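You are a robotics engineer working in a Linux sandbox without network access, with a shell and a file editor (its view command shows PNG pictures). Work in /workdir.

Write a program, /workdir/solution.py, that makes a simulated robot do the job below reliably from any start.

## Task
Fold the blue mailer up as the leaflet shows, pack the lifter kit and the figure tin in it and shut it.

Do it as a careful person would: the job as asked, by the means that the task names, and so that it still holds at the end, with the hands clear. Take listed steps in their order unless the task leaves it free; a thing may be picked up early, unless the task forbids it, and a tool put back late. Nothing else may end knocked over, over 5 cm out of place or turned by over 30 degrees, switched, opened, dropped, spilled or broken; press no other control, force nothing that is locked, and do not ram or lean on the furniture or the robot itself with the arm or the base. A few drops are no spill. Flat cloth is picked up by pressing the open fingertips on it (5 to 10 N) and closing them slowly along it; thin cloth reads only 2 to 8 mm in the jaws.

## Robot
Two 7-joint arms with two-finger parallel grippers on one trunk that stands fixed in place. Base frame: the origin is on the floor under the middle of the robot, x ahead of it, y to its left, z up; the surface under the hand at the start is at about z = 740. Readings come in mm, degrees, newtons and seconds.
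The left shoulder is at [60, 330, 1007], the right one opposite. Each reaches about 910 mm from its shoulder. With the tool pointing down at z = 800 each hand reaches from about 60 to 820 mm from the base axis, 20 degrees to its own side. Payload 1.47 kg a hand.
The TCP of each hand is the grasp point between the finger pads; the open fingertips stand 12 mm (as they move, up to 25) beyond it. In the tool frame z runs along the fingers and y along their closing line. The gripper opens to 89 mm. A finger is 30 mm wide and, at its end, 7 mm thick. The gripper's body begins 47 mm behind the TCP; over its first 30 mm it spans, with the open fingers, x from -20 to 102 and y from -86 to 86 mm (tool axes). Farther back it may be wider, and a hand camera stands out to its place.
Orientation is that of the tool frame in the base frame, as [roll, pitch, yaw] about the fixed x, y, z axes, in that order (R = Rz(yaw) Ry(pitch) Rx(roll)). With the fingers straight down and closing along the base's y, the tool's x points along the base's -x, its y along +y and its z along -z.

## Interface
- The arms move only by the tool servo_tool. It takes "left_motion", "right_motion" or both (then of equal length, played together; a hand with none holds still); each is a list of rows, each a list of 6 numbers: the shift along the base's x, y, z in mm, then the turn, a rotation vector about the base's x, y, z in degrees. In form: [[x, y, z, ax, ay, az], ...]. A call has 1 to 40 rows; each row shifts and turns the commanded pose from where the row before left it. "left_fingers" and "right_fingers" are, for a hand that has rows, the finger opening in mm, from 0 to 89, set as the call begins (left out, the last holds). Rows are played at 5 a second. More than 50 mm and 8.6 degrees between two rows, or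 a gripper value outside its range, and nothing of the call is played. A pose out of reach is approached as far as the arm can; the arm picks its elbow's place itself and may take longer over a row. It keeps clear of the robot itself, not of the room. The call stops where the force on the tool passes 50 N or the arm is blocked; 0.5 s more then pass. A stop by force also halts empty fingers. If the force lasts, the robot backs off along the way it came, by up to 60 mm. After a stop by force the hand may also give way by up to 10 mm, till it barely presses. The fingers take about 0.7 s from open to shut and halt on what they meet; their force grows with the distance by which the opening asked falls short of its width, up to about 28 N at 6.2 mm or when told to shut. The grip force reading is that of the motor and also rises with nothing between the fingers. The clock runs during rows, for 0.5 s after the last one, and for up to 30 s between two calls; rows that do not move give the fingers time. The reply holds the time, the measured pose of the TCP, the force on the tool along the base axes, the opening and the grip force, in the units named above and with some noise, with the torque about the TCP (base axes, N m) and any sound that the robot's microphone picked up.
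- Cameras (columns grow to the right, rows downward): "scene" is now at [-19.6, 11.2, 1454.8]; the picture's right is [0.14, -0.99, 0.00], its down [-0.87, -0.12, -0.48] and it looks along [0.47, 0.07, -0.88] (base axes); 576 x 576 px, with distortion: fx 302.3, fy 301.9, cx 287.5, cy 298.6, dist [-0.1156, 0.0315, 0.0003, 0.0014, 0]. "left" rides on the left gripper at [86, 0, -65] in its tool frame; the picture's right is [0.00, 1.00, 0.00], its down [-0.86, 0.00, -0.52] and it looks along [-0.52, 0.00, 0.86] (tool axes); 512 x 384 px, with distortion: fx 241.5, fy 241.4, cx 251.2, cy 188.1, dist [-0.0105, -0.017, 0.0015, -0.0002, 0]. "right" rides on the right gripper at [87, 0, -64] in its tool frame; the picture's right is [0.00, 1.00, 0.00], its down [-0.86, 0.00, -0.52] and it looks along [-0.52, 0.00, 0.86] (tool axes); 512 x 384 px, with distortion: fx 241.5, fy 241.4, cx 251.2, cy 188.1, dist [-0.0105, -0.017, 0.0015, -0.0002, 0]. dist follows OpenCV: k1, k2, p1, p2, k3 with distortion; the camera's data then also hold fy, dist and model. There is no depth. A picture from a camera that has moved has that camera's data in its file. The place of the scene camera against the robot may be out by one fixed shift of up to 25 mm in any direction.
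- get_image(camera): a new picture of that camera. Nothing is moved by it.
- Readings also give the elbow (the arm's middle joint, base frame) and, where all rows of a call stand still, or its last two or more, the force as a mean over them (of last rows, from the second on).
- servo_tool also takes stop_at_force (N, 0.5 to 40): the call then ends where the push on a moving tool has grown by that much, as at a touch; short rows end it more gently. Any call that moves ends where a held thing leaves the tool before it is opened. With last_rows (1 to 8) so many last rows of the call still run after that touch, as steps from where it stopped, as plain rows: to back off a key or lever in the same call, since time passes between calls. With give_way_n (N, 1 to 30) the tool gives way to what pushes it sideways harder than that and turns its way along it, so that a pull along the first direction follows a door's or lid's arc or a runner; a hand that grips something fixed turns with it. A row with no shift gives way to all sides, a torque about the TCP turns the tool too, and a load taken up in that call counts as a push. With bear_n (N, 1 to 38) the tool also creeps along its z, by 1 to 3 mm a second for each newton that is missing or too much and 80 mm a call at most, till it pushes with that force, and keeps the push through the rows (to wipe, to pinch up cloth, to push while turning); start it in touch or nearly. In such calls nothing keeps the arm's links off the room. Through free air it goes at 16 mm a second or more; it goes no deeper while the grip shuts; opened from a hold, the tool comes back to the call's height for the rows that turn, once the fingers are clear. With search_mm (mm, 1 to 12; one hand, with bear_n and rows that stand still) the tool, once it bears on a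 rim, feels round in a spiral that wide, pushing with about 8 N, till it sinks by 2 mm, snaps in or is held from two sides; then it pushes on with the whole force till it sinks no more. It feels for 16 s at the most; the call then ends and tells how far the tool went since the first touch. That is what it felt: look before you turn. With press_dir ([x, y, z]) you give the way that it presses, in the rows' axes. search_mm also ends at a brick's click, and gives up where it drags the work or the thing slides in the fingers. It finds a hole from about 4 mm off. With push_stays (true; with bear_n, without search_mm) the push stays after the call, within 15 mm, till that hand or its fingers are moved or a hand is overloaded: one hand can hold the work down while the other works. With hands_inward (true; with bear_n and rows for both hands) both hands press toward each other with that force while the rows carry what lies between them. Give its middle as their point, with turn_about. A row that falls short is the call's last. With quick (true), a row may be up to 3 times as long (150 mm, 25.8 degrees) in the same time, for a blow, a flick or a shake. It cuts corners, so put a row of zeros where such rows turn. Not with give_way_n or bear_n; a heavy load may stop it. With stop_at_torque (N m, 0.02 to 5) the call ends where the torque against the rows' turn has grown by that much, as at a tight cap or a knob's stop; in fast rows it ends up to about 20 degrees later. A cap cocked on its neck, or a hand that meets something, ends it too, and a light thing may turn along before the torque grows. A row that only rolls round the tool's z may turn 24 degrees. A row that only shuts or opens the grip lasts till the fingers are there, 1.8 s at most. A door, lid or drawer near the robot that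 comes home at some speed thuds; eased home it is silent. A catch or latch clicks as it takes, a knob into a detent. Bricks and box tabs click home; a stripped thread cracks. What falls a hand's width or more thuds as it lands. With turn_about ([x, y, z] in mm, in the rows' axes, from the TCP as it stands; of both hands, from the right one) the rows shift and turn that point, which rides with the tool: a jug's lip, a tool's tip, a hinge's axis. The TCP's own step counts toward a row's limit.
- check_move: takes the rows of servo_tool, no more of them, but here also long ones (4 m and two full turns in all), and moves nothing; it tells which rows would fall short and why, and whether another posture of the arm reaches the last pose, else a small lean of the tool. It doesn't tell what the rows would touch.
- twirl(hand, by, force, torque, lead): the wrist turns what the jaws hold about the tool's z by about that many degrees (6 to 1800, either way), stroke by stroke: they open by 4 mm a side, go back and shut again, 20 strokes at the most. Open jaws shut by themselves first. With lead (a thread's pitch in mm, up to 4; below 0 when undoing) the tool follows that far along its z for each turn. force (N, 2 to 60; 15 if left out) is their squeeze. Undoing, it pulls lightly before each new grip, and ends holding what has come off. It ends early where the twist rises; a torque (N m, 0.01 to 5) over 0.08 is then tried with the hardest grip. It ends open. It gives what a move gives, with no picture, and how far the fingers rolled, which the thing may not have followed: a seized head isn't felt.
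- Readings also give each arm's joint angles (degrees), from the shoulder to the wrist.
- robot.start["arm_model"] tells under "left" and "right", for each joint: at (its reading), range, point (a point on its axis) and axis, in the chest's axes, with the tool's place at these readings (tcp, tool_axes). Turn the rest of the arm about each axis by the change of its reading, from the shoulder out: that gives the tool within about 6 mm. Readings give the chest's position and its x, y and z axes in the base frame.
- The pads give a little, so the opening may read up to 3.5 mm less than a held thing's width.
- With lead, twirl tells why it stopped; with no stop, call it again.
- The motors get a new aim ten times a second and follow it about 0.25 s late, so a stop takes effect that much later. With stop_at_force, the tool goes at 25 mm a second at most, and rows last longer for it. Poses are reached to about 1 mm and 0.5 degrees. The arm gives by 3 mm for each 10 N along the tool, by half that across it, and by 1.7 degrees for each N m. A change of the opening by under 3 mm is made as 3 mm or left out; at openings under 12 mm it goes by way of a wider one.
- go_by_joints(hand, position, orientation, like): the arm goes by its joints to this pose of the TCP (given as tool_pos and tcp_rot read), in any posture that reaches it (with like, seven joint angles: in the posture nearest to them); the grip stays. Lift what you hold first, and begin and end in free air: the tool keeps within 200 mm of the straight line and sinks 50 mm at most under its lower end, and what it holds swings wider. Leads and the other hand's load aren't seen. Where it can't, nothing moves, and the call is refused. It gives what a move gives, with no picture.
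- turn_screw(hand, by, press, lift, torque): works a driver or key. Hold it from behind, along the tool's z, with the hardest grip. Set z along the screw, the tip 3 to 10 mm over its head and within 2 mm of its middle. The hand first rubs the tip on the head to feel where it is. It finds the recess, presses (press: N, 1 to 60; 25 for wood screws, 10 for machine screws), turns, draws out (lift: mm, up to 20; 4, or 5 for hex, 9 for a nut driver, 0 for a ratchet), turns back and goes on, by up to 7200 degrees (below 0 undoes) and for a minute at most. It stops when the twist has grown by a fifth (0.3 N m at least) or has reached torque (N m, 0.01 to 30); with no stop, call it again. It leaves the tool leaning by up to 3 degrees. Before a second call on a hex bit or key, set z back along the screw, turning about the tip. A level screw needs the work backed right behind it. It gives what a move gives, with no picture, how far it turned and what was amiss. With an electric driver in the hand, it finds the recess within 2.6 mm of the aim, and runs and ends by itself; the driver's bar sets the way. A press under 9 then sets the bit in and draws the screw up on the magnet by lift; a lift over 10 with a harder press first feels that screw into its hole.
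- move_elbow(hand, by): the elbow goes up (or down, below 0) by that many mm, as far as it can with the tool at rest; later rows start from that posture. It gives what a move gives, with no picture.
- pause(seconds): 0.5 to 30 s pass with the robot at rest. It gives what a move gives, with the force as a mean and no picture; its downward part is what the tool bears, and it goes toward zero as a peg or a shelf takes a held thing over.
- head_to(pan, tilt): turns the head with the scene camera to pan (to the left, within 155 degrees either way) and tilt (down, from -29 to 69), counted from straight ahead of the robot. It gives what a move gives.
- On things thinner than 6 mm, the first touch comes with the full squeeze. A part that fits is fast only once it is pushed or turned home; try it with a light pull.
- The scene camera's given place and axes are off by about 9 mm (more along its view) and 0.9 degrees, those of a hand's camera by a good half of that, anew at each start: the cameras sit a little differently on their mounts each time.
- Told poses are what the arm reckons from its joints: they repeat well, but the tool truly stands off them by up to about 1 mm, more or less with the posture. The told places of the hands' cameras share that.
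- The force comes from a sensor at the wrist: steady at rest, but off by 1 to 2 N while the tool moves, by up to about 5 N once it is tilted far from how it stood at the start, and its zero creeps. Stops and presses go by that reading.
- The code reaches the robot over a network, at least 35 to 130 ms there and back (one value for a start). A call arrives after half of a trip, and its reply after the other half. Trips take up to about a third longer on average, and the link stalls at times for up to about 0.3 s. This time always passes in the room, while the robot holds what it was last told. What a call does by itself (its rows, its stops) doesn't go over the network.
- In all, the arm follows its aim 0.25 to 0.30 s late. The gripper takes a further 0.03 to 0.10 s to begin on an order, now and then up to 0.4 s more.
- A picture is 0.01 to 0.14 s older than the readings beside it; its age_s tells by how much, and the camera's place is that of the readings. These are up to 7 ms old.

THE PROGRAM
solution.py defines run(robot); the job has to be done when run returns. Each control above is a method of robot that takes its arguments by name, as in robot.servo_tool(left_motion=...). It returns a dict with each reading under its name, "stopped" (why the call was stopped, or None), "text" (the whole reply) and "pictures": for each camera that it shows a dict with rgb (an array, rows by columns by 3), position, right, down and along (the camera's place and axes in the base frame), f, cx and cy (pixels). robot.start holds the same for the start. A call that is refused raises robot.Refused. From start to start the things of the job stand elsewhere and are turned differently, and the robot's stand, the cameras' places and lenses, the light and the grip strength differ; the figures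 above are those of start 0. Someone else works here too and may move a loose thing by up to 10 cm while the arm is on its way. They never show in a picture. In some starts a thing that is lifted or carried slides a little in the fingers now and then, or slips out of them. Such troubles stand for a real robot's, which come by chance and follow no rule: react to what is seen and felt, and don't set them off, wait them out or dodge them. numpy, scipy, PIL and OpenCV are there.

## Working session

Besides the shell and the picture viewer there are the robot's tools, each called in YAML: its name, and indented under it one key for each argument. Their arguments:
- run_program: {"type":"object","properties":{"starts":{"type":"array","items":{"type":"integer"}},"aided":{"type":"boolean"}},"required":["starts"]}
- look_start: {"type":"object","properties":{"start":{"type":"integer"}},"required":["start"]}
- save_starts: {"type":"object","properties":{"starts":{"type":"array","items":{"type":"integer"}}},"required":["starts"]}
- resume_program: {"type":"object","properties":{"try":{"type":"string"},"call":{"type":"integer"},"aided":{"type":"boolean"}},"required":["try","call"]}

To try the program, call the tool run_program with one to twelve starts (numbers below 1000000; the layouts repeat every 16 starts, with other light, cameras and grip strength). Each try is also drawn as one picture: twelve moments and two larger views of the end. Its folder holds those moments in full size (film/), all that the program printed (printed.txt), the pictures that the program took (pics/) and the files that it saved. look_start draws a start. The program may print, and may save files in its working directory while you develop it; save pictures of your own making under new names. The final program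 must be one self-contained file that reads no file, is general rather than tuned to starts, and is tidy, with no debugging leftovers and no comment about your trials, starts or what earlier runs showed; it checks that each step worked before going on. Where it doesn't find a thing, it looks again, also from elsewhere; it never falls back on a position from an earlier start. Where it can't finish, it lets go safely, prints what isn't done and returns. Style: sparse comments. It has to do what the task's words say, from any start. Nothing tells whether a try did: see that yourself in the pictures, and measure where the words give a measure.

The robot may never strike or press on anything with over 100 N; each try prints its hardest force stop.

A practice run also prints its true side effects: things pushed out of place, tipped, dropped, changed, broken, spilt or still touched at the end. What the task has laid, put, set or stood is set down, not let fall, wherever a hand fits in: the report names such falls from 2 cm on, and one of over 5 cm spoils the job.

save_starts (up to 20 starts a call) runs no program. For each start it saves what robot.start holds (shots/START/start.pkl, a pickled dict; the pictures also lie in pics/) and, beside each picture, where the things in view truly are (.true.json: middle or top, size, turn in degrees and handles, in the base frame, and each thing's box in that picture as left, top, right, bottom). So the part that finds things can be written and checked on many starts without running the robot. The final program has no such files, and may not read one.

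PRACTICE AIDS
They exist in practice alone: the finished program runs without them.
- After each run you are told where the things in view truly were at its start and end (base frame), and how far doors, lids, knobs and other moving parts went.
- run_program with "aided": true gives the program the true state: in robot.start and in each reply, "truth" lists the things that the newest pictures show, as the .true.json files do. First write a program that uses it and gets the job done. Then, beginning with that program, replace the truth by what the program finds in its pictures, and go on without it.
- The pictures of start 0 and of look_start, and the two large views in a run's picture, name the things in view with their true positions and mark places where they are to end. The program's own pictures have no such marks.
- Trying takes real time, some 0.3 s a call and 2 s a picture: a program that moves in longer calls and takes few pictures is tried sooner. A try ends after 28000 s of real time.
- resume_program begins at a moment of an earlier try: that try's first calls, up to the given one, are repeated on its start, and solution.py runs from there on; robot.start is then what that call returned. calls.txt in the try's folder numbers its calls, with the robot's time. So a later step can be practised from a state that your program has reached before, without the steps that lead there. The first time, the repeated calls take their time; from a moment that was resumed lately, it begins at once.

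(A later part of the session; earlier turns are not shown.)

run_program:
  starts: [0,2,5,11]
  aided: true

```text
start 0: the program ran to its end; ended at 329 s after 179 calls; force stops 0; side effects: swap box flap is still touched; picture: runs/050_start0/film.png
truly, at the start (base frame, mm): blue mailer middle [329.0, 153.0, 741.0], turned -63.0 degrees; lifter kit middle [471.0, -110.0, 759.0], turned -58.0 degrees; blue mailer inside top [333.0, 155.0, 743.0], turned -63.0 degrees; figure tin middle [384.0, -159.0, 758.0], turned -65.0 degrees; blue mailer lid middle [476.0, 228.0, 741.0], turned to -0.0 degrees (shut 90.0, open 0.0); blue mailer tuck flap middle [546.0, 263.0, 741.0], turned to -0.0 degrees (shut 90.0, open 0.0); blue mailer back wall middle [404.0, 191.0, 741.0], turned to -0.0 degrees (shut 90.0, open 0.0); blue mailer left lid wing middle [431.0, 317.0, 741.0], turned to 0.0 degrees (shut 90.0, open 0.0); blue mailer right lid wing middle [521.0, 138.0, 741.0], turned to 0.0 degrees (shut 90.0, open 0.0); blue mailer left back ear middle [354.0, 286.0, 741.0], turned to 0.0 degrees (shut 90.0, open 0.0); blue mailer right back ear middle [451.0, 94.0, 741.0], turned to 0.0 degrees (shut 90.0, open 0.0); swap goods board middle [428.0, -134.0, 745.0], turned -61.0 degrees; blue mailer left outer wall middle [275.0, 261.0, 741.0], turned to -0.0 degrees (shut 90.0, open 0.0); blue mailer right outer wall middle [383.0, 46.0, 741.0], turned to -0.0 degrees (shut 90.0, open 0.0); blue mailer left wall top middle [260.0, 292.0, 741.0], turned to -0.0 degrees (shut 90.0, open 0.0); mailer leaflet middle [749.0, 142.0, 873.0], turned -105.0 degrees
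truly, at the end (base frame, mm): blue mailer middle [325.0, 247.0, 743.0], turned -97.0 degrees; lifter kit middle [471.0, -110.0, 759.0], turned -58.0 degrees; blue mailer inside top [329.0, 246.0, 744.0], turned -97.0 degrees; figure tin middle [384.0, -159.0, 758.0], turned -65.0 degrees; blue mailer tuck flap middle [381.0, 242.0, 933.0], turned to 1.0 degrees (shut 90.0, open 0.0); blue mailer lid middle [380.0, 241.0, 856.0], turned to 1.5 degrees (shut 90.0, open 0.0); blue mailer right lid wing middle [367.0, 142.0, 857.0], turned to 0.4 degrees (shut 90.0, open 0.0); blue mailer left lid wing middle [392.0, 341.0, 854.0], turned to 0.6 degrees (shut 90.0, open 0.0); blue mailer back wall middle [377.0, 241.0, 774.0], turned to 87.5 degrees (shut 90.0, open 0.0); blue mailer right back ear middle [344.0, 157.0, 775.0], turned to 84.0 degrees (shut 90.0, open 0.0); blue mailer right front ear middle [282.0, 166.0, 777.0], turned to 87.0 degrees (shut 90.0, open 0.0); blue mailer front wall middle [270.0, 254.0, 774.0], turned to 82.7 degrees (shut 90.0, open 0.0); blue mailer left back ear middle [366.0, 330.0, 773.0], turned to 83.7 degrees (shut 90.0, open 0.0); blue mailer left front ear middle [303.0, 337.0, 774.0], turned to 86.5 degrees (shut 90.0, open 0.0); blue mailer right outer wall middle [310.0, 128.0, 745.0], turned to 0.6 degrees (shut 90.0, open 0.0); blue mailer right wall top middle [306.0, 93.0, 746.0], turned to 0.5 degrees (shut 90.0, open 0.0)
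truly, parts that move: blue mailer lid turns from 90 (shut) to 0 (open) degrees: -0 at the start, -0.9 to 6.1 on the way, 1.5 at the end; blue mailer tuck flap turns from 90 (shut) to 0 (open) degrees: -0 at the start, -0 to 1.5 on the way, 1 at the end; blue mailer back wall turns from 90 (shut) to 0 (open) degrees: -0 at the start, -0 to 144.2 on the way, 87.5 at the end; blue mailer left lid wing turns from 90 (shut) to 0 (open) degrees: 0 at the start, 0 to 0.6 on the way, 0.6 at the end; blue mailer right lid wing turns from 90 (shut) to 0 (open) degrees: 0 at the start, 0 to 0.4 on the way, 0.4 at the end; blue mailer left back ear turns from 90 (shut) to 0 (open) degrees: 0 at the start, -17.4 to 147.1 on the way, 83.7 at the end; blue mailer right back ear turns from 90 (shut) to 0 (open) degrees: 0 at the start, -17.4 to 147.6 on the way, 84 at the end; blue mailer left outer wall turns from 90 (shut) to 0 (open) degrees: -0 at the start, -0 to 4.2 on the way, 0.8 at the end
4. ] e[ 0.3 -0.5  0. ] F[ 0.7 -0.3 -0.9] w40.0 j[-112   85  112  163  -68   91 -136] 
171 roll_side:500<work:615  l[-23.7  84.4 103.9] e[ 0.  -0.1 -0.1] F[ 0.5 -0.5 -0.9] w0.0 j[-112   85  112  163  -68   91 -136] 
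172 roll_side:501<work:615  l[-24.   85.8  94.8] e[-0.   0.8 -0.6] F[ 0.5 -0.6 -0.8] w0.0 j[-113   85  110  163  -70   91 -136] 
173 roll_side:502<work:615  l[-22.2  85.5  86.5] e[1.8 0.5 2.1] F[ 2.2 -0.8  5.9] w0.0 j[-113   84  108  164  -72   90 -136] 
174 rest:278<roll_side:503  l[-20.5 200.4 258.9] e[-0.5  0.4 -1.1] F[ 0.9 -0.5 -1. ] w0.0 j[-126   73  104  124  -13   97  -93] 
175 rest:279<roll_side:503  l[-19.4 200.6 260.6] e[0.6 0.6 0.6] F[ 0.8 -0.8 -0.4] w88.8 j[-126   73  104  123  -13   97  -93] 
176 roll_side:504<work:615  r[ 57.  -32.6 216.8] e[-0.3  0.7  0.8] F[0.1 0.4 1.6] w2.9 j[  8  22  53 112  -8  26 -23] 
179 LOOK roll_side [325. 247.  -7.] err [0. 0. 0.] | lowal=0 liwal=0 | true fwal=83 lbear=84 rbear=84 tilt=1
Not done: the left wall has not clicked home
............................................................................................................................................................................................................................................................................................................................................................................................................................................................................................................................................................................................................................................................................................................................................................................................................................................................................................................................................................................................................................................................................................................................................................................................................................................................................................................................................................................................................................................................................................................................................................

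start 2: the program ran to its end; ended at 77 s after 48 calls; force stops 0; side effects: swap box back is still touched; picture: runs/050_start2/film.png
truly, at the start (base frame, mm): blue mailer middle [335.0, 181.0, 741.0], turned -106.0 degrees; lifter kit middle [397.0, -107.0, 759.0], turned -2.0 degrees; blue mailer inside top [339.0, 179.0, 743.0], turned -106.0 degrees; figure tin middle [389.0, -207.0, 758.0], turned -9.0 degrees; blue mailer back wall middle [415.0, 157.0, 741.0], turned to -0.0 degrees (shut 90.0, open 0.0); blue mailer left back ear middle [443.0, 261.0, 741.0], turned to 0.0 degrees (shut 90.0, open 0.0); blue mailer lid middle [493.0, 135.0, 741.0], turned to -0.0 degrees (shut 90.0, open 0.0); blue mailer left outer wall middle [368.0, 296.0, 741.0], turned to -0.0 degrees (shut 90.0, open 0.0); blue mailer left lid wing middle [521.0, 231.0, 741.0], turned to 0.0 degrees (shut 90.0, open 0.0); blue mailer left wall top middle [378.0, 329.0, 741.0], turned to -0.0 degrees (shut 90.0, open 0.0); blue mailer right back ear middle [383.0, 55.0, 741.0], turned to 0.0 degrees (shut 90.0, open 0.0); blue mailer front wall middle [256.0, 204.0, 741.0], turned to -0.0 degrees (shut 90.0, open 0.0); blue mailer left inner wall middle [388.0, 362.0, 741.0], turned to -0.0 degrees (shut 90.0, open 0.0); blue mailer left front ear middle [287.0, 306.0, 741.0], turned to -0.0 degrees (shut 90.0, open 0.0); blue mailer right lid wing middle [465.0, 39.0, 741.0], turned to 0.0 degrees (shut 90.0, open 0.0); blue mailer tuck flap middle [568.0, 113.0, 741.0], turned to -0.0 degrees (shut 90.0, open 0.0)
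truly, at the end (base frame, mm): blue mailer middle [339.0, 179.0, 747.0], turned -106.0 degrees; lifter kit middle [397.0, -107.0, 759.0], turned -2.0 degrees; blue mailer inside top [343.0, 178.0, 748.0], turned -106.0 degrees; figure tin middle [389.0, -207.0, 758.0], turned -9.0 degrees; blue mailer back wall middle [419.0, 156.0, 742.0], turned to 6.1 degrees (shut 90.0, open 0.0); blue mailer lid middle [497.0, 134.0, 742.0], turned to 0.7 degrees (shut 90.0, open 0.0); blue mailer right back ear middle [387.0, 53.0, 742.0], turned to 0.1 degrees (shut 90.0, open 0.0); blue mailer left back ear middle [447.0, 260.0, 742.0], turned to 0.0 degrees (shut 90.0, open 0.0); blue mailer right lid wing middle [469.0, 38.0, 742.0], turned to 0.1 degrees (shut 90.0, open 0.0); blue mailer left lid wing middle [525.0, 230.0, 742.0], turned to 0.1 degrees (shut 90.0, open 0.0); blue mailer tuck flap middle [571.0, 112.0, 743.0], turned to -0.0 degrees (shut 90.0, open 0.0); blue mailer right outer wall middle [306.0, 64.0, 747.0], turned to 0.0 degrees (shut 90.0, open 0.0); blue mailer left outer wall middle [373.0, 295.0, 747.0], turned to 0.0 degrees (shut 90.0, open 0.0); blue mailer front wall middle [260.0, 202.0, 756.0], turned to 0.2 degrees (shut 90.0, open 0.0); blue mailer right wall top middle [296.0, 31.0, 747.0], turned to -0.0 degrees (shut 90.0, open 0.0); blue mailer left wall top middle [382.0, 328.0, 747.0], turned to -0.0 degrees (shut 90.0, open 0.0)
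truly, parts that move: blue mailer back wall turns from 90 (shut) to 0 (open) degrees: -0 at the start, -0 to 31.8 on the way, 6.1 at the end; blue mailer left back ear turns from 90 (shut) to 0 (open) degrees: 0 at the start, 0 to 0 on the way, 0 at the end; blue mailer lid turns from 90 (shut) to 0 (open) degrees: -0 at the start, -0 to 0.9 on the way, 0.7 at the end; blue mailer left outer wall turns from 90 (shut) to 0 (open) degrees: -0 at the start, -0 to -0 on the way, 0 at the end; blue mailer left lid wing turns from 90 (shut) to 0 (open) degrees: 0 at the start, 0 to 0.1 on the way, 0.1 at the end; blue mailer left wall top turns from 90 (shut) to 0 (open) degrees: -0 at the start, -0 to -0 on the way, -0 at the end; blue mailer right back ear turns from 90 (shut) to 0 (open) degrees: 0 at the start, 0 to 0.1 on the way, 0.1 at the end; blue mailer front wall turns from 90 (shut) to 0 (open) degrees: -0 at the start, -0 to 9.4 on the way, 0.2 at the end
1.3 -0.4 -0.2] F[0.5 0.  0.1] w0.0 j[-80 -23 147 109  19  53 -16] 
42 fold_front_wall:358<work:610  l[101.1  -3.2  24.5] e[ 3.7  0.3 -1.5] F[ 1.4  0.8 16.3] w0.0 j[-48  46  58 126  -2  49 -12] 
45 LOOK fold_front_wall [338.7 179.1 -16. ] err [-0.3  0.1  0. ] |  | true bwal=6 tilt=6
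46 fold_front_wall:374<work:610  r[-101.1  -29.3   86.8] e[-16.8   0.7  49.2] F[0.2 0.3 0.1] w60.0 j[-66 -30 139 111   2  46   2]  !!right hand out of reach, approached as far as the arm can: row 4 (row 4: the arm would meet the other arm; short by 21.0 mm and 0.0 degrees)
47 fold_front_wall:375<work:610  r[-96.5 -30.4  76.6] e[-149.7   -0.4  -90.8] F[0.7 0.2 0. ] w60.0 j[-68 -30 142 112   0  44   3]  !!right hand out of reach, approached as far as the arm can: row 1 (row 1: the arm would meet the other arm; short by 11.0 mm and 1.0 degrees)
48 fold_front_wall:376<work:610  r[ 23.8 -28.9 162.3] e[0.5 1.1 0.9] F[ 0.6 -0.  -0.2] w0.0 j[-83 -24 140 105   6  55 -18] 
Not done: the front wall is not in the jaws
............................................................................................................................................................................................................................................................................................................................................................................................................................................................................................................................................................................................................................................................................................................................................................................................................................................................................................................................................................................................................................................................................................................................................................................................................................................................................................................................................................................................................................................................................................................................................................

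start 5: the program ran to its end; ended at 85 s after 51 calls; force stops 0; side effects: swap box back is still touched; picture: runs/050_start5/film.png
truly, at the start (base frame, mm): blue mailer middle [508.0, 207.0, 741.0], turned -109.0 degrees; lifter kit middle [552.0, -245.0, 759.0], turned -133.0 degrees; blue mailer inside top [512.0, 206.0, 743.0], turned -109.0 degrees; figure tin middle [482.0, -173.0, 758.0], turned -140.0 degrees; swap goods board middle [517.0, -209.0, 745.0], turned -136.0 degrees; blue mailer front wall middle [430.0, 234.0, 741.0], turned to 0.0 degrees (shut 90.0, open 0.0); blue mailer right front ear middle [396.0, 132.0, 741.0], turned to -0.0 degrees (shut 90.0, open 0.0); blue mailer right outer wall middle [469.0, 94.0, 741.0], turned to -0.0 degrees (shut 90.0, open 0.0); blue mailer left front ear middle [466.0, 336.0, 741.0], turned to -0.0 degrees (shut 90.0, open 0.0); blue mailer right wall top middle [458.0, 61.0, 741.0], turned to -0.0 degrees (shut 90.0, open 0.0); blue mailer back wall middle [587.0, 180.0, 741.0], turned to -0.0 degrees (shut 90.0, open 0.0); blue mailer right inner wall middle [446.0, 29.0, 741.0], turned to -0.0 degrees (shut 90.0, open 0.0); blue mailer left outer wall middle [547.0, 321.0, 741.0], turned to -0.0 degrees (shut 90.0, open 0.0); blue mailer right back ear middle [550.0, 79.0, 741.0], turned to 0.0 degrees (shut 90.0, open 0.0); blue mailer left wall top middle [558.0, 354.0, 741.0], turned to -0.0 degrees (shut 90.0, open 0.0); blue mailer left back ear middle [620.0, 283.0, 741.0], turned to 0.0 degrees (shut 90.0, open 0.0)
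truly, at the end (base frame, mm): blue mailer middle [509.0, 206.0, 742.0], turned -109.0 degrees; lifter kit middle [552.0, -245.0, 759.0], turned -133.0 degrees; blue mailer inside top [513.0, 205.0, 743.0], turned -109.0 degrees; figure tin middle [482.0, -173.0, 758.0], turned -140.0 degrees; blue mailer back wall middle [588.0, 179.0, 741.0], turned to -0.0 degrees (shut 90.0, open 0.0); blue mailer lid middle [665.0, 153.0, 741.0], turned to 0.0 degrees (shut 90.0, open 0.0); blue mailer right back ear middle [551.0, 78.0, 742.0], turned to 0.1 degrees (shut 90.0, open 0.0); blue mailer left back ear middle [622.0, 281.0, 742.0], turned to 0.0 degrees (shut 90.0, open 0.0); blue mailer right lid wing middle [632.0, 58.0, 742.0], turned to 0.1 degrees (shut 90.0, open 0.0); blue mailer left lid wing middle [697.0, 247.0, 742.0], turned to 0.1 degrees (shut 90.0, open 0.0); blue mailer tuck flap middle [738.0, 127.0, 742.0], turned to -0.0 degrees (shut 90.0, open 0.0); blue mailer right outer wall middle [470.0, 93.0, 742.0], turned to 0.0 degrees (shut 90.0, open 0.0); blue mailer left outer wall middle [549.0, 320.0, 742.0], turned to 0.0 degrees (shut 90.0, open 0.0); blue mailer right wall top middle [459.0, 60.0, 742.0], turned to -0.0 degrees (shut 90.0, open 0.0); blue mailer front wall middle [431.0, 233.0, 742.0], turned to -0.0 degrees (shut 90.0, open 0.0); blue mailer left wall top middle [560.0, 353.0, 742.0], turned to -0.0 degrees (shut 90.0, open 0.0)
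truly, parts that move: blue mailer front wall turns from 90 (shut) to 0 (open) degrees: 0 at the start, 0 to 0 on the way, -0 at the end; blue mailer right front ear turns from 90 (shut) to 0 (open) degrees: -0 at the start, -0 to -0 on the way, 0 at the end; blue mailer right outer wall turns from 90 (shut) to 0 (open) degrees: -0 at the start, -0 to -0 on the way, 0 at the end; blue mailer left front ear turns from 90 (shut) to 0 (open) degrees: -0 at the start, -0 to -0 on the way, 0 at the end; blue mailer right wall top turns from 90 (shut) to 0 (open) degrees: -0 at the start, -0 to -0 on the way, -0 at the end; blue mailer back wall turns from 90 (shut) to 0 (open) degrees: -0 at the start, -0 to -0 on the way, -0 at the end; blue mailer right inner wall turns from 90 (shut) to 0 (open) degrees: -0 at the start, -0 to -0 on the way, -0 at the end; blue mailer left outer wall turns from 90 (shut) to 0 (open) degrees: -0 at the start, -0 to -0 on the way, 0 at the end
-2.2  1.4  3. ] F[-3.   0.2  4.5] w0.0 j[-102  -52  150   80   32   57  -31] 
43 pry_front_edge:340<fold_front_wall:357  r[-67.4 -30.5 120. ] e[-0.4  0.1  0.2] F[ 0.2 -0.2  0.2] w0.0 j[-105  -47  147   73   28   69  -32] 
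44 pry_front_edge:342<fold_front_wall:357  r[-92.4 -30.5 120.3] e[-0.3  0.1  0.5] F[ 0.1 -0.2  0.1] w0.0 j[-102  -45  147   76   28   68  -30] 
45 fold_front_wall:358<work:610  l[99.  -4.6 24.7] e[ 1.  -0.1 -1.2] F[-6.2  1.5 16.3] w0.0 j[-22  62  40  75   0  76 -17] 
48 LOOK fold_front_wall [509. 206. -19.] err [0. 0. 0.] |  | true  
49 fold_front_wall:374<work:610  r[-85.3 -29.8  37.4] e[-0.9  0.2 -0.2] F[-0.4  0.4  0.4] w60.2 j[-88 -54 139  86  17  47 -17] 
50 fold_front_wall:375<work:610  r[ 52.3 -30.4 166.9] e[-1.  -0.4 -0.5] F[-0.5 -0.2  0.2] w60.2 j[-111  -53  141   59   22   72  -34] 
51 fold_front_wall:376<work:610  r[ 23.4 -29.8 160.9] e[ 0.1  0.2 -0.5] F[-0.4  0.1  0.2] w0.0 j[-108  -50  142   65   21   69  -32] 
Not done: the front wall is not in the jaws
............................................................................................................................................................................................................................................................................................................................................................................................................................................................................................................................................................................................................................................................................................................................................................................................................................................................................................................................................................................................................................................................................................................................................................................................................................................................................................................................................................................................................................................................................................................................................................

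start 11: the program ran to its end; ended at 605 s after 343 calls; force stops 0; side effects: none; picture: runs/050_start11/film.png
truly, at the start (base frame, mm): blue mailer middle [442.0, 231.0, 741.0], turned -87.0 degrees; lifter kit middle [441.0, -127.0, 759.0], turned 41.0 degrees; blue mailer inside top [446.0, 231.0, 743.0], turned -87.0 degrees; figure tin middle [502.0, -205.0, 758.0], turned 34.0 degrees; blue mailer front wall middle [359.0, 226.0, 741.0], turned to 0.0 degrees (shut 90.0, open 0.0); blue mailer right front ear middle [366.0, 119.0, 741.0], turned to -0.0 degrees (shut 90.0, open 0.0); blue mailer right outer wall middle [448.0, 111.0, 741.0], turned to -0.0 degrees (shut 90.0, open 0.0); blue mailer back wall middle [525.0, 235.0, 741.0], turned to -0.0 degrees (shut 90.0, open 0.0); blue mailer left front ear middle [355.0, 334.0, 741.0], turned to -0.0 degrees (shut 90.0, open 0.0); blue mailer left outer wall middle [435.0, 351.0, 741.0], turned to -0.0 degrees (shut 90.0, open 0.0); blue mailer right wall top middle [450.0, 76.0, 741.0], turned to -0.0 degrees (shut 90.0, open 0.0); blue mailer right back ear middle [529.0, 128.0, 741.0], turned to 0.0 degrees (shut 90.0, open 0.0); blue mailer left back ear middle [518.0, 342.0, 741.0], turned to 0.0 degrees (shut 90.0, open 0.0); blue mailer left wall top middle [434.0, 385.0, 741.0], turned to -0.0 degrees (shut 90.0, open 0.0); swap goods board middle [472.0, -166.0, 745.0], turned 38.0 degrees; blue mailer right inner wall middle [451.0, 42.0, 741.0], turned to -0.0 degrees (shut 90.0, open 0.0)
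truly, at the end (base frame, mm): blue mailer left wall top middle [380.0, 315.0, 804.0], turned to 90.6 degrees (shut 90.0, open 0.0); blue mailer right wall top middle [356.0, 146.0, 805.0], turned to 88.1 degrees (shut 90.0, open 0.0); blue mailer left lid wing middle [380.0, 307.0, 779.0], turned to 89.8 degrees (shut 90.0, open 0.0); blue mailer left outer wall middle [380.0, 318.0, 773.0], turned to 89.6 degrees (shut 90.0, open 0.0); blue mailer left inner wall middle [379.0, 311.0, 774.0], turned to 88.8 degrees (shut 90.0, open 0.0); blue mailer right outer wall middle [356.0, 143.0, 773.0], turned to 89.6 degrees (shut 90.0, open 0.0); blue mailer right lid wing middle [359.0, 154.0, 779.0], turned to 89.0 degrees (shut 90.0, open 0.0); blue mailer right inner wall middle [357.0, 150.0, 774.0], turned to 91.2 degrees (shut 90.0, open 0.0); blue mailer lid middle [368.0, 231.0, 802.0], turned to 91.3 degrees (shut 90.0, open 0.0); blue mailer tuck flap middle [320.0, 237.0, 772.0], turned to 88.3 degrees (shut 90.0, open 0.0); blue mailer front wall middle [317.0, 238.0, 773.0], turned to 89.3 degrees (shut 90.0, open 0.0); blue mailer back wall middle [418.0, 224.0, 773.0], turned to 91.1 degrees (shut 90.0, open 0.0); swap goods board middle [472.0, -166.0, 745.0], turned 38.0 degrees
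truly, parts that move: blue mailer front wall turns from 90 (shut) to 0 (open) degrees: 0 at the start, 0 to 144.6 on the way, 89.3 at the end; blue mailer right front ear turns from 90 (shut) to 0 (open) degrees: -0 at the start, -17.8 to 150.5 on the way, 89.4 at the end; blue mailer right outer wall turns from 90 (shut) to 0 (open) degrees: -0 at the start, -0 to 90.4 on the way, 89.6 at the end; blue mailer back wall turns from 90 (shut) to 0 (open) degrees: -0 at the start, -0 to 144.4 on the way, 91.1 at the end; blue mailer left front ear turns from 90 (shut) to 0 (open) degrees: -0 at the start, -17.8 to 152.4 on the way, 89.6 at the end; blue mailer left outer wall turns from 90 (shut) to 0 (open) degrees: -0 at the start, -0 to 90.1 on the way, 89.6 at the end; blue mailer right wall top turns from 90 (shut) to 0 (open) degrees: -0 at the start, -0 to 99.1 on the way, 88.1 at the end; blue mailer right back ear turns from 90 (shut) to 0 (open) degrees: 0 at the start, -17.9 to 148 on the way, 90.1 at the end
  90  25  59 -33] 
334 shut:598<work:628  r[-37.6 -14.6  91.1] e[0.5 0.4 1.4] F[-0.3 -0.9  3.5] w60.4 j[-94 -41 149  88  28  61 -36] 
335 shut:599<work:628  r[-39.6 -14.8 116.2] e[ 0.5  0.2 -0.9] F[-0.2 -0.2 -0.2] w60.1 j[-90 -38 146  89  24  61 -32] 
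336 shut:600<work:628  r[-37.8  -0.4  97.9] e[ 0.2 -0.4  0.8] F[-0.4 -0.1  0.9] w0.0 j[-91 -42 146  85  26  60 -32] 
337 shut:601<work:628  r[-38.1   0.   86.5] e[-0.3  0.4  0.6] F[ 0.2 -0.1  1.6] w0.0 j[-91 -44 146  85  26  59 -33] 
339 rest:278<shut:603  l[-20.7 199.9 253.3] e[-0.7 -0.1 -6.7] F[-0.  -0.4  0.6] w10.6 j[-118   65   99  121   -9   91  -97] r[ -20.9 -199.3  259.4] e[-0.9  0.7 -0.6] F[-0.6 -0.9 -0.5] w0.0 j[-78  43 122 160  -6   0 -38] 
340 rest:279<shut:603  l[-19.8 199.8 260. ] e[ 0.2 -0.2  0. ] F[ 0.2 -0.6  0.5] w88.8 j[-118   65  100  120   -8   91  -97] r[ -19.8 -200.   259.7] e[ 0.2  0.  -0.3] F[-0.5 -1.1 -0.3] w88.8 j[-79  43 122 160  -6   1 -38] 
343 LOOK shut [368. 231.  -8.] err [0. 0. 0.] | lid=91 | true lid=91 
............................................................................................................................................................................................................................................................................................................................................................................................................................................................................................................................................................................................................................................................................................................................................................................................................................................................................................................................................................................................................................................................................................................................................................................................................................................................................................................................................................................................................................................................................................................................................................
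```

```bash
cd /workdir; sed -n '19,48p' runs/050_start5/printed.txt | cut -c1-190; echo; sed -n '16,40p' runs/050_start2/printed.txt | cut -c1-190; echo; grep -E 'LOOK|!!|Not done|Error|heard|set_posture' runs/050_start0/printed.txt | cut -c1-200; grep -E 'roll_side|hold_tuck' runs/050_start0/printed.txt | cut -c1-220
```

```text
9 survey:317<work:609  l[527.7 246.2 201.1] e[-0.3 -0.2 -0.4] F[0.3 0.  0.4] w89.0 j[-80  21  84 122  13  55 -95] 
11 survey:319<work:609  l[399.7 389.6 320.4] e[-0.3 -0.4  0.4] F[ 0.2  0.  -0.4] w89.0 j[-131   42  131  124  -16   84 -108] 
12 survey:317<work:609  r[405.7 126.7 194.8] e[ 0.2 -1.2  0.9] F[ 0.1 -0.4  0.2] w89.0 j[ -92  -21  137  104   25   56 -126] 
14 survey:317<work:609  r[471.9 123.7 204.1] e[-0.3 -0.4 -0.9] F[-0.1 -0.2  0.4] w89.0 j[-74 -36 112 103  39  49  -1] 
16 survey:317<work:609  r[482.7 133.8 202. ] e[-0.7  1.5  0.5] F[ 0.7 -1.   0.8] w89.0 j[-100  -25  136  103   56   50  -84] 
18 survey:319<work:609  r[ 400.6 -389.6  318.6] e[ 0.6  0.4 -1.4] F[ 0.3 -0.5  0.5] w89.0 j[-127   45  129  124  -19   85 -104] 
19 rest:278<survey:322  l[-20.6 200.7 259.7] e[-0.6  0.7 -0.3] F[ 0.2  0.4 -0.1] w89.0 j[ -67   55   70   76    1  101 -108] r[ -20.3 -201.2  260.9] e[-0.3 -1.2  0.9] F[ 1.2 -1.2  1.4] w89.0
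20 rest:279<survey:322  l[-20.4 199.6 259.7] e[-0.4 -0.4 -0.3] F[ 0.1  0.1 -0.2] w89.0 j[ -68   55   70   77    1  101 -108] r[ -19.5 -200.2  259.9] e[ 0.5 -0.2 -0.1] F[ 1.1 -1.3  1.4] w89.0
23 LOOK survey [508. 207. -19.] err [0. 0. 0.] |  | true  
24 fold_front_wall:347<work:610  l[ 85.7  30.6 101.1] e[0.7 0.6 1.1] F[0.  0.2 0.1] w0.0 j[-27  55  43  75   1  84 -16] r[-130.1  -29.8  100.2] e[-0.1  0.2  0.2] F[-0.1 -0.1  0.3] w0.0 j[-98
27 LOOK fold_front_wall [508. 207. -19.] err [0. 0. 0.] |  | true  
28 pin:288<fold_front_wall:351  l[97.9 -4.4 27. ] e[-0.4  0.5 -0. ] F[0.2 0.6 1.7] w0.0 j[-22  62  40  76   0  76 -16] 
29 pin:289<fold_front_wall:351  l[98.  -4.6 27. ] e[ 0.2 -0.3 16. ] F[0.2 0.4 1.1] w0.0 j[-22  62  40  76   0  76 -16] touch
30 pin:291<fold_front_wall:351  l[98.  -4.5 25.9] e[-0.   0.1 -1.1] F[-2.4  0.5  5.5] w0.0 j[-22  62  40  76   0  76 -16] 
31 fold_front_wall:353<work:610  r[-99.1 -29.8  34. ] e[-0.4  0.2  0.7] F[0.  0.2 0.5] w0.0 j[-103  -51  151   79   30   58  -30] 
32 fold_front_wall:354<work:610  r[-99.4 -30.   27.6] e[-0.3 -0.2  5.6] F[ 0.1 -0.1  0.8] w0.0 j[-103  -52  151   79   30   57  -31] touch
33 fold_front_wall:356<work:610  r[-99.1 -30.4  35.3] e[ 0.4 -0.4 -0.3] F[ 0.  -0.1  0.1] w0.0 j[-103  -51  151   80   30   58  -30] 
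34 pry_front_edge:330<fold_front_wall:357  r[-125.1  -29.9   28.1] e[-0.6  0.1 -0.5] F[ 0.3 -0.1  0.2] w0.0 j[-100  -50  151   82   31   56  -30] 
35 pry_front_edge:331<fold_front_wall:357  r[-124.2  -30.6   24.5] e[ 0.9 -0.7  2.9] F[ 0.3 -0.2  0.3] w0.0 j[-100  -51  151   82   32   56  -30] touch
36 pry_front_edge:334<fold_front_wall:357  r[-116.8  -29.9   26.8] e[-0.6  0.7  2.3] F[-2.4 -1.3  4.7] w0.0 j[-101  -51  151   81   32   56  -30] 
37 pry_front_edge:338<fold_front_wall:357  r[-114.5  -29.2   27.1] e[-0.3  1.4  2.6] F[-2.2 -1.2  4.6] w0.0 j[-101  -51  151   81   32   57  -31] 
38 pry_front_edge:338<fold_front_wall:357  r[-112.7  -29.3   27.6] e[-0.5  1.3  3.1] F[-2.4  0.   4.3] w0.0 j[-101  -51  151   81   32   57  -31] 
39 pry_front_edge:338<fold_front_wall:357  r[-111.6  -29.2   27.2] e[-1.4  1.4  2.7] F[-2.8 -1.1  5. ] w0.0 j[-102  -52  151   80   32   57  -31] 
40 pry_front_edge:338<fold_front_wall:357  r[-109.5  -29.1   27.8] e[-1.3  1.5  3.3] F[-2.2  0.1  4.8] w0.0 j[-102  -52  151   80   32   57  -31] 
41 pry_front_edge:338<fold_front_wall:357  r[-107.4  -29.    27.6] e[-1.2  1.6  3.1] F[-2.3  0.8  4.2] w0.0 j[-102  -52  150   80   32   57  -31] 
42 pry_front_edge:338<fold_front_wall:357  r[-106.4  -29.2   27.5] e[-2.2  1.4  3. ] F[-3.   0.2  4.5] w0.0 j[-102  -52  150   80   32   57  -31] 
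43 pry_front_edge:340<fold_front_wall:357  r[-67.4 -30.5 120. ] e[-0.4  0.1  0.2] F[ 0.2 -0.2  0.2] w0.0 j[-105  -47  147   73   28   69  -32] 
44 pry_front_edge:342<fold_front_wall:357  r[-92.4 -30.5 120.3] e[-0.3  0.1  0.5] F[ 0.1 -0.2  0.1] w0.0 j[-102  -45  147   76   28   68  -30] 
45 fold_front_wall:358<work:610  l[99.  -4.6 24.7] e[ 1.  -0.1 -1.2] F[-6.2  1.5 16.3] w0.0 j[-22  62  40  75   0  76 -17] 
48 LOOK fold_front_wall [509. 206. -19.] err [0. 0. 0.] |  | true  

left_grip_force: 0.1
lef [-127.8, 45.1, 129.2, 124.0, -18.7, 85.5, -105.1]
5 survey:317<work:609  l[289.9 192.8 194. ] e[1.3 0.1 0.1] F[ 0.2  0.2 -0.1] w88.8 j[-116   55  144  160  -24   64 -112] 
7 survey:317<work:609  l[364.6 185.7 203.6] e[-0.9  0.3 -1.4] F[-0.2 -0.1  0. ] w88.8 j[-133   42  157  160  -20   43   14] 
9 survey:317<work:609  l[354.6 220.7 202.1] e[-0.4  0.3  0.6] F[-0.5  0.1 -0.1] w88.8 j[-115   61  120  155  -24   57  -59] 
11 survey:319<work:609  l[400.1 390.3 319.9] e[ 0.1  0.3 -0.1] F[-0.2 -0.2  0. ] w88.8 j[-112   61  126  122  -32   93  -91] 
12 survey:317<work:609  r[288.9 170.8 193.3] e[ 0.3  1.5 -0.6] F[ 1.1 -0.3  0. ] w88.8 j[ -84  -13  146  111   16   50 -108] 
14 survey:317<work:609  r[365.1 175.3 205. ] e[-0.4 -1.3  0. ] F[ 0.4 -0.1  0. ] w88.8 j[-67 -23 122 109  17  43  24] 
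16 survey:317<work:609  r[354.8 142.8 201.5] e[-0.2  1.2  0. ] F[ 0.9 -0.5 -0.1] w88.8 j[-83  -7 137 124  45  32 -70] 
18 survey:319<work:609  r[ 399.2 -391.4  320.6] e[-0.8 -1.4  0.6] F[0.6 0.  0. ] w88.8 j[-124   49  128  124  -22   87 -102] 
19 rest:278<survey:322  l[-20.2 199.2 259.7] e[-0.2 -0.8 -0.3] F[-0.6  0.  -0.2] w88.8 j[-111   74  104  123  -14   93  -89] r[ -19.7 -200.3  259.7] e[ 0.3 -0.3 -0.3] F[0.8 0.1 0.1] w88.8 j[
20 rest:279<survey:322  l[-20.8 199.9 260.6] e[-0.8 -0.1  0.6] F[-0.7 -0.  -0.2] w88.8 j[-112   74  104  124  -14   93  -89] r[ -20.1 -199.5  260.7] e[-0.1  0.5  0.7] F[ 1.2 -0.2 -0.1] w88.8
23 LOOK survey [335. 181. -16.] err [0. 0. 0.] |  | true  
24 fold_front_wall:347<work:610  l[ 86.4  30.3 100.5] e[1.4 0.3 0.5] F[-0.5  0.1 -0.4] w0.0 j[-61  36  69 126   3  62 -13] r[-129.3  -30.4   99.8] e[ 0.7 -0.4 -0.2] F[ 0.3  0.2 -0.2] w0.0 j[
27 LOOK fold_front_wall [335. 181. -16.] err [0. 0. 0.] |  | true  
28 pin:288<fold_front_wall:351  l[97.2 -3.5 27.2] e[-1.1  1.3  0.2] F[-0.2  0.2  0. ] w0.0 j[-48  45  58 126  -1  50 -12] 
29 pin:289<fold_front_wall:351  l[97.3 -3.4 26.9] e[ 0.1  0.1 15.7] F[-0.2  0.   1.1] w0.0 j[-48  45  58 126  -1  50 -12] touch
30 pin:291<fold_front_wall:351  l[97.4 -3.5 26. ] e[ 0.1 -0.1 -0.9] F[-1.3  0.5  4.8] w0.0 j[-48  45  58 126  -2  50 -12] 
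31 fold_front_wall:353<work:610  r[-98.6 -30.3  33.1] e[ 0.2 -0.3 -0.2] F[0.3 0.3 0.1] w0.0 j[-84 -32 152 111  26  42 -22] 
32 fold_front_wall:354<work:610  r[-99.1 -30.5  27.6] e[-0.6 -0.2  6.5] F[0.4 0.2 0.8] w0.0 j[-84 -33 152 112  27  42 -22] touch
33 fold_front_wall:356<work:610  r[-98.9 -29.9  35.4] e[ 0.2  0.6 -0.2] F[ 0.4  0.1 -0.1] w0.0 j[-83 -32 152 111  26  43 -22] 
34 pry_front_edge:330<fold_front_wall:357  r[-124.   -29.9   28.4] e[ 0.5  0.1 -0.2] F[ 0.5 -0.1  0.3] w0.0 j[-80 -33 152 112  27  42 -19] 
35 pry_front_edge:331<fold_front_wall:357  r[-124.4  -29.7   22.4] e[-0.5  0.2  0.5] F[ 0.3 -0.   0. ] w0.0 j[-81 -34 152 112  28  41 -20] 
36 pry_front_edge:332<fold_front_wall:357  r[-123.7  -29.5   24.8] e[ 0.3  0.4 -0. ] F[0.3 0.1 0. ] w0.0 j[-81 -34 152 112  28  42 -20] 
37 pry_front_edge:334<fold_front_wall:357  r[-118.1  -29.9   25. ] e[-2.2  0.   0.2] F[-2.7 -0.6  0.3] w0.0 j[-81 -34 152 111  28  42 -21] 

26 LOOK survey [329. 153.  27.] err [0. 0. 0.] |  | true  
30 LOOK fold_front_wall [329. 153.  27.] err [0. 0. 0.] |  | true  
46 LOOK fold_front_wall [333.7 155.9  26. ] err [-0.3 -0.1  0. ] |  | true bwal=6 tilt=6
60 LOOK fold_front_wall [335. 157.  26.] err [0. 0. 0.] | bwal=35 | true bwal=35 
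64 LOOK slide_to [329. 249.  -8.] err [0. 0. 0.] | bwal=31 | true bwal=31 
76 LOOK fold_front_wall [330. 248.  -8.] err [0. 0. 0.] | fwal=84 bwal=31 | true fwal=84 lfear=-8 rfear=-8 
92 LOOK fold_back_wall [329. 248.  -7.] err [0. 0. 0.] | fwal=84 bwal=31 | true lbear=-5 lfear=-8 rbear=-5 rfear=-8 
98 LOOK fold_ears [329. 249.  -7.] err [0. 0. 0.] | bwal=80 | true bwal=80 lbear=-5 lfear=-8 rbear=-5 rfear=-8 
115 LOOK fold_ears [329. 249.  -7.] err [0. 0. 0.] | bwal=77 rbear=84 rfear=87 | true bwal=77 lbear=-5 lfear=-8 rbear=84 rfear=87 
121 LOOK fold_ears [329. 249.  -7.] err [0. 0. 0.] | fwal=90 bwal=77 | true lbear=-5 lfear=-8 rbear=84 
127 LOOK fold_ears [330. 249.  -7.] err [0. 0. 0.] | bwal=76 | true bwal=76 lbear=-5 lfear=-8 rbear=84 tilt=1
144 LOOK fold_ears [330. 249.  -7.] err [0. 0. 0.] | bwal=77 lbear=84 lfear=86 | true bwal=77 lbear=84 lfear=86 rbear=84 tilt=1
150 LOOK fold_ears [330. 249.  -7.] err [0. 0. 0.] | fwal=89 bwal=77 | true lbear=84 rbear=84 
157 LOOK hold_tuck [324. 248.  -7.] err [0. 0. 0.] |  | true fwal=85 lbear=84 rbear=84 
159 roll_side:487<work:615  l[-24.  266.3  59.5] e[-0.  -1.  30.3] F[ 0.7 -0.5 -0.3] w0.0 j[-122  118   99  120  -62  115 -175] r[ 57.3 -46.5 225.6] e[-0.   4.3 -4.4] F[ 0.3 -0.1 -0.3] w2.9 j[  0  20 
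179 LOOK roll_side [325. 247.  -7.] err [0. 0. 0.] | lowal=0 liwal=0 | true fwal=83 lbear=84 rbear=84 tilt=1
Not done: the left wall has not clicked home
151 pinch:294<hold_tuck:462  r[112.  -62.2 257.3] e[0.2 0.3 0.7] F[ 0.3 -0.4 -0.2] w69.6 j[ -4  30  60  99   1  46 -32] 
152 pinch:295<hold_tuck:462  r[100.8 -34.8 210.2] e[-0.1  0.2 -0. ] F[ 0.4 -0.3  0. ] w69.6 j[  3  35  56  99  -2  39 -30] 
153 pinch:296<hold_tuck:462  r[100.6 -35.  209.8] e[-0.2  0.  -0.4] F[ 0.2 -0.4 -0.2] w2.9 j[  3  35  56  99  -2  39 -30] 
154 hold_tuck:463<work:614  r[ 50.8 -35.6 216.5] e[-0.7 -0.6  0.5] F[ 0.7 -0.3 -0.2] w2.9 j[  7  22  53 112  -8  27 -23] 
157 LOOK hold_tuck [324. 248.  -7.] err [0. 0. 0.] |  | true fwal=85 lbear=84 rbear=84 
158 roll_side:486<work:615  l[-24.1 267.1  86.2] e[-0.1 -0.2 -1. ] F[ 1.1 -0.5 -0.6] w0.0 j[-122  112  100  120  -57  113 -175] 
159 roll_side:487<work:615  l[-24.  266.3  59.5] e[-0.  -1.  30.3] F[ 0.7 -0.5 -0.3] w0.0 j[-122  118   99  120  -62  115 -175] r[ 57.3 -46.5 225.6] e[-0.   4.3 -4.4] F[ 0.3 -0.1 -0.3] w2.9 j[  0  20  60 117  -2  23 -28]
160 roll_side:488<work:615  l[-23.5 218.3  25.1] e[ 0.5  1.  -0.1] F[ 0.4  2.5 -0.3] w0.0 j[-129  118   89  129  -66  108 -175] 
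161 roll_side:489<work:615  r[ 59.2 -34.2 223.1] e[ 1.9 -1.   9.1] F[ 0.5 -8.4 13.1] w3.2 j[  7  22  54 112  -8  28 -23] 
162 roll_side:490<work:615  l[-24.2 138.9 126.5] e[-0.2 -0.6 -0.1] F[ 0.5 -0.4 -0.7] w0.0 j[-127  104   97  143  -49   96 -164] 
163 roll_side:491<work:615  l[-23.1 138.4 111.4] e[ 0.9 -0.3 -0.3] F[ 0.6 -0.  -0.5] w49.9 j[-128  104   94  143  -51   96 -166] 
164 roll_side:492<work:615  l[-23.3  70.9  90.4] e[ 0.7 -0.3 -0. ] F[ 0.8 -0.6 -0.7] w49.9 j[-110   84  109  164  -70   90 -133] 
165 roll_side:494<work:615  l[-23.3  84.8  32.1] e[ 0.7 -0.2 -0.6] F[ 0.2 -0.3 -0.9] w49.9 j[-113   83   94  165  -84   84 -135] 
166 roll_side:496<work:615  l[-23.   83.4  32.5] e[ 1.   0.4 -0.2] F[ 0.7 -0.4 -0.9] w28.0 j[-113   83   94  165  -84   84 -134] 
167 roll_side:496<work:615  l[-23.1  83.3  32.5] e[ 0.9  0.3 -0.2] F[ 0.7 -0.3 -0.9] w16.0 j[-113   83   94  165  -84   84 -134] 
168 roll_side:496<work:615  l[-23.8  84.9  32.4] e[ 0.2 -0.1 -0.3] F[ 0.1 -1.3 -0.6] w2.9 j[-113   83   94  165  -84   84 -135] 
169 roll_side:498<work:615  l[-23.8  85.2  32.4] e[ 0.2  0.2 -0.3] F[ 0.5 -0.3 -0.8] w40.0 j[-113   83   94  165  -84   84 -135] 
170 roll_side:499<work:615  l[-23.7  84.5 104. ] e[ 0.3 -0.5  0. ] F[ 0.7 -0.3 -0.9] w40.0 j[-112   85  112  163  -68   91 -136] 
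171 roll_side:500<work:615  l[-23.7  84.4 103.9] e[ 0.  -0.1 -0.1] F[ 0.5 -0.5 -0.9] w0.0 j[-112   85  112  163  -68   91 -136] 
172 roll_side:501<work:615  l[-24.   85.8  94.8] e[-0.   0.8 -0.6] F[ 0.5 -0.6 -0.8] w0.0 j[-113   85  110  163  -70   91 -136] 
173 roll_side:502<work:615  l[-22.2  85.5  86.5] e[1.8 0.5 2.1] F[ 2.2 -0.8  5.9] w0.0 j[-113   84  108  164  -72   90 -136] 
174 rest:278<roll_side:503  l[-20.5 200.4 258.9] e[-0.5  0.4 -1.1] F[ 0.9 -0.5 -1. ] w0.0 j[-126   73  104  124  -13   97  -93] 
175 rest:279<roll_side:503  l[-19.4 200.6 260.6] e[0.6 0.6 0.6] F[ 0.8 -0.8 -0.4] w88.8 j[-126   73  104  123  -13   97  -93] 
176 roll_side:504<work:615  r[ 57.  -32.6 216.8] e[-0.3  0.7  0.8] F[0.1 0.4 1.6] w2.9 j[  8  22  53 112  -8  26 -23] 
179 LOOK roll_side [325. 247.  -7.] err [0. 0. 0.] | lowal=0 liwal=0 | true fwal=83 lbear=84 rbear=84 tilt=1
```

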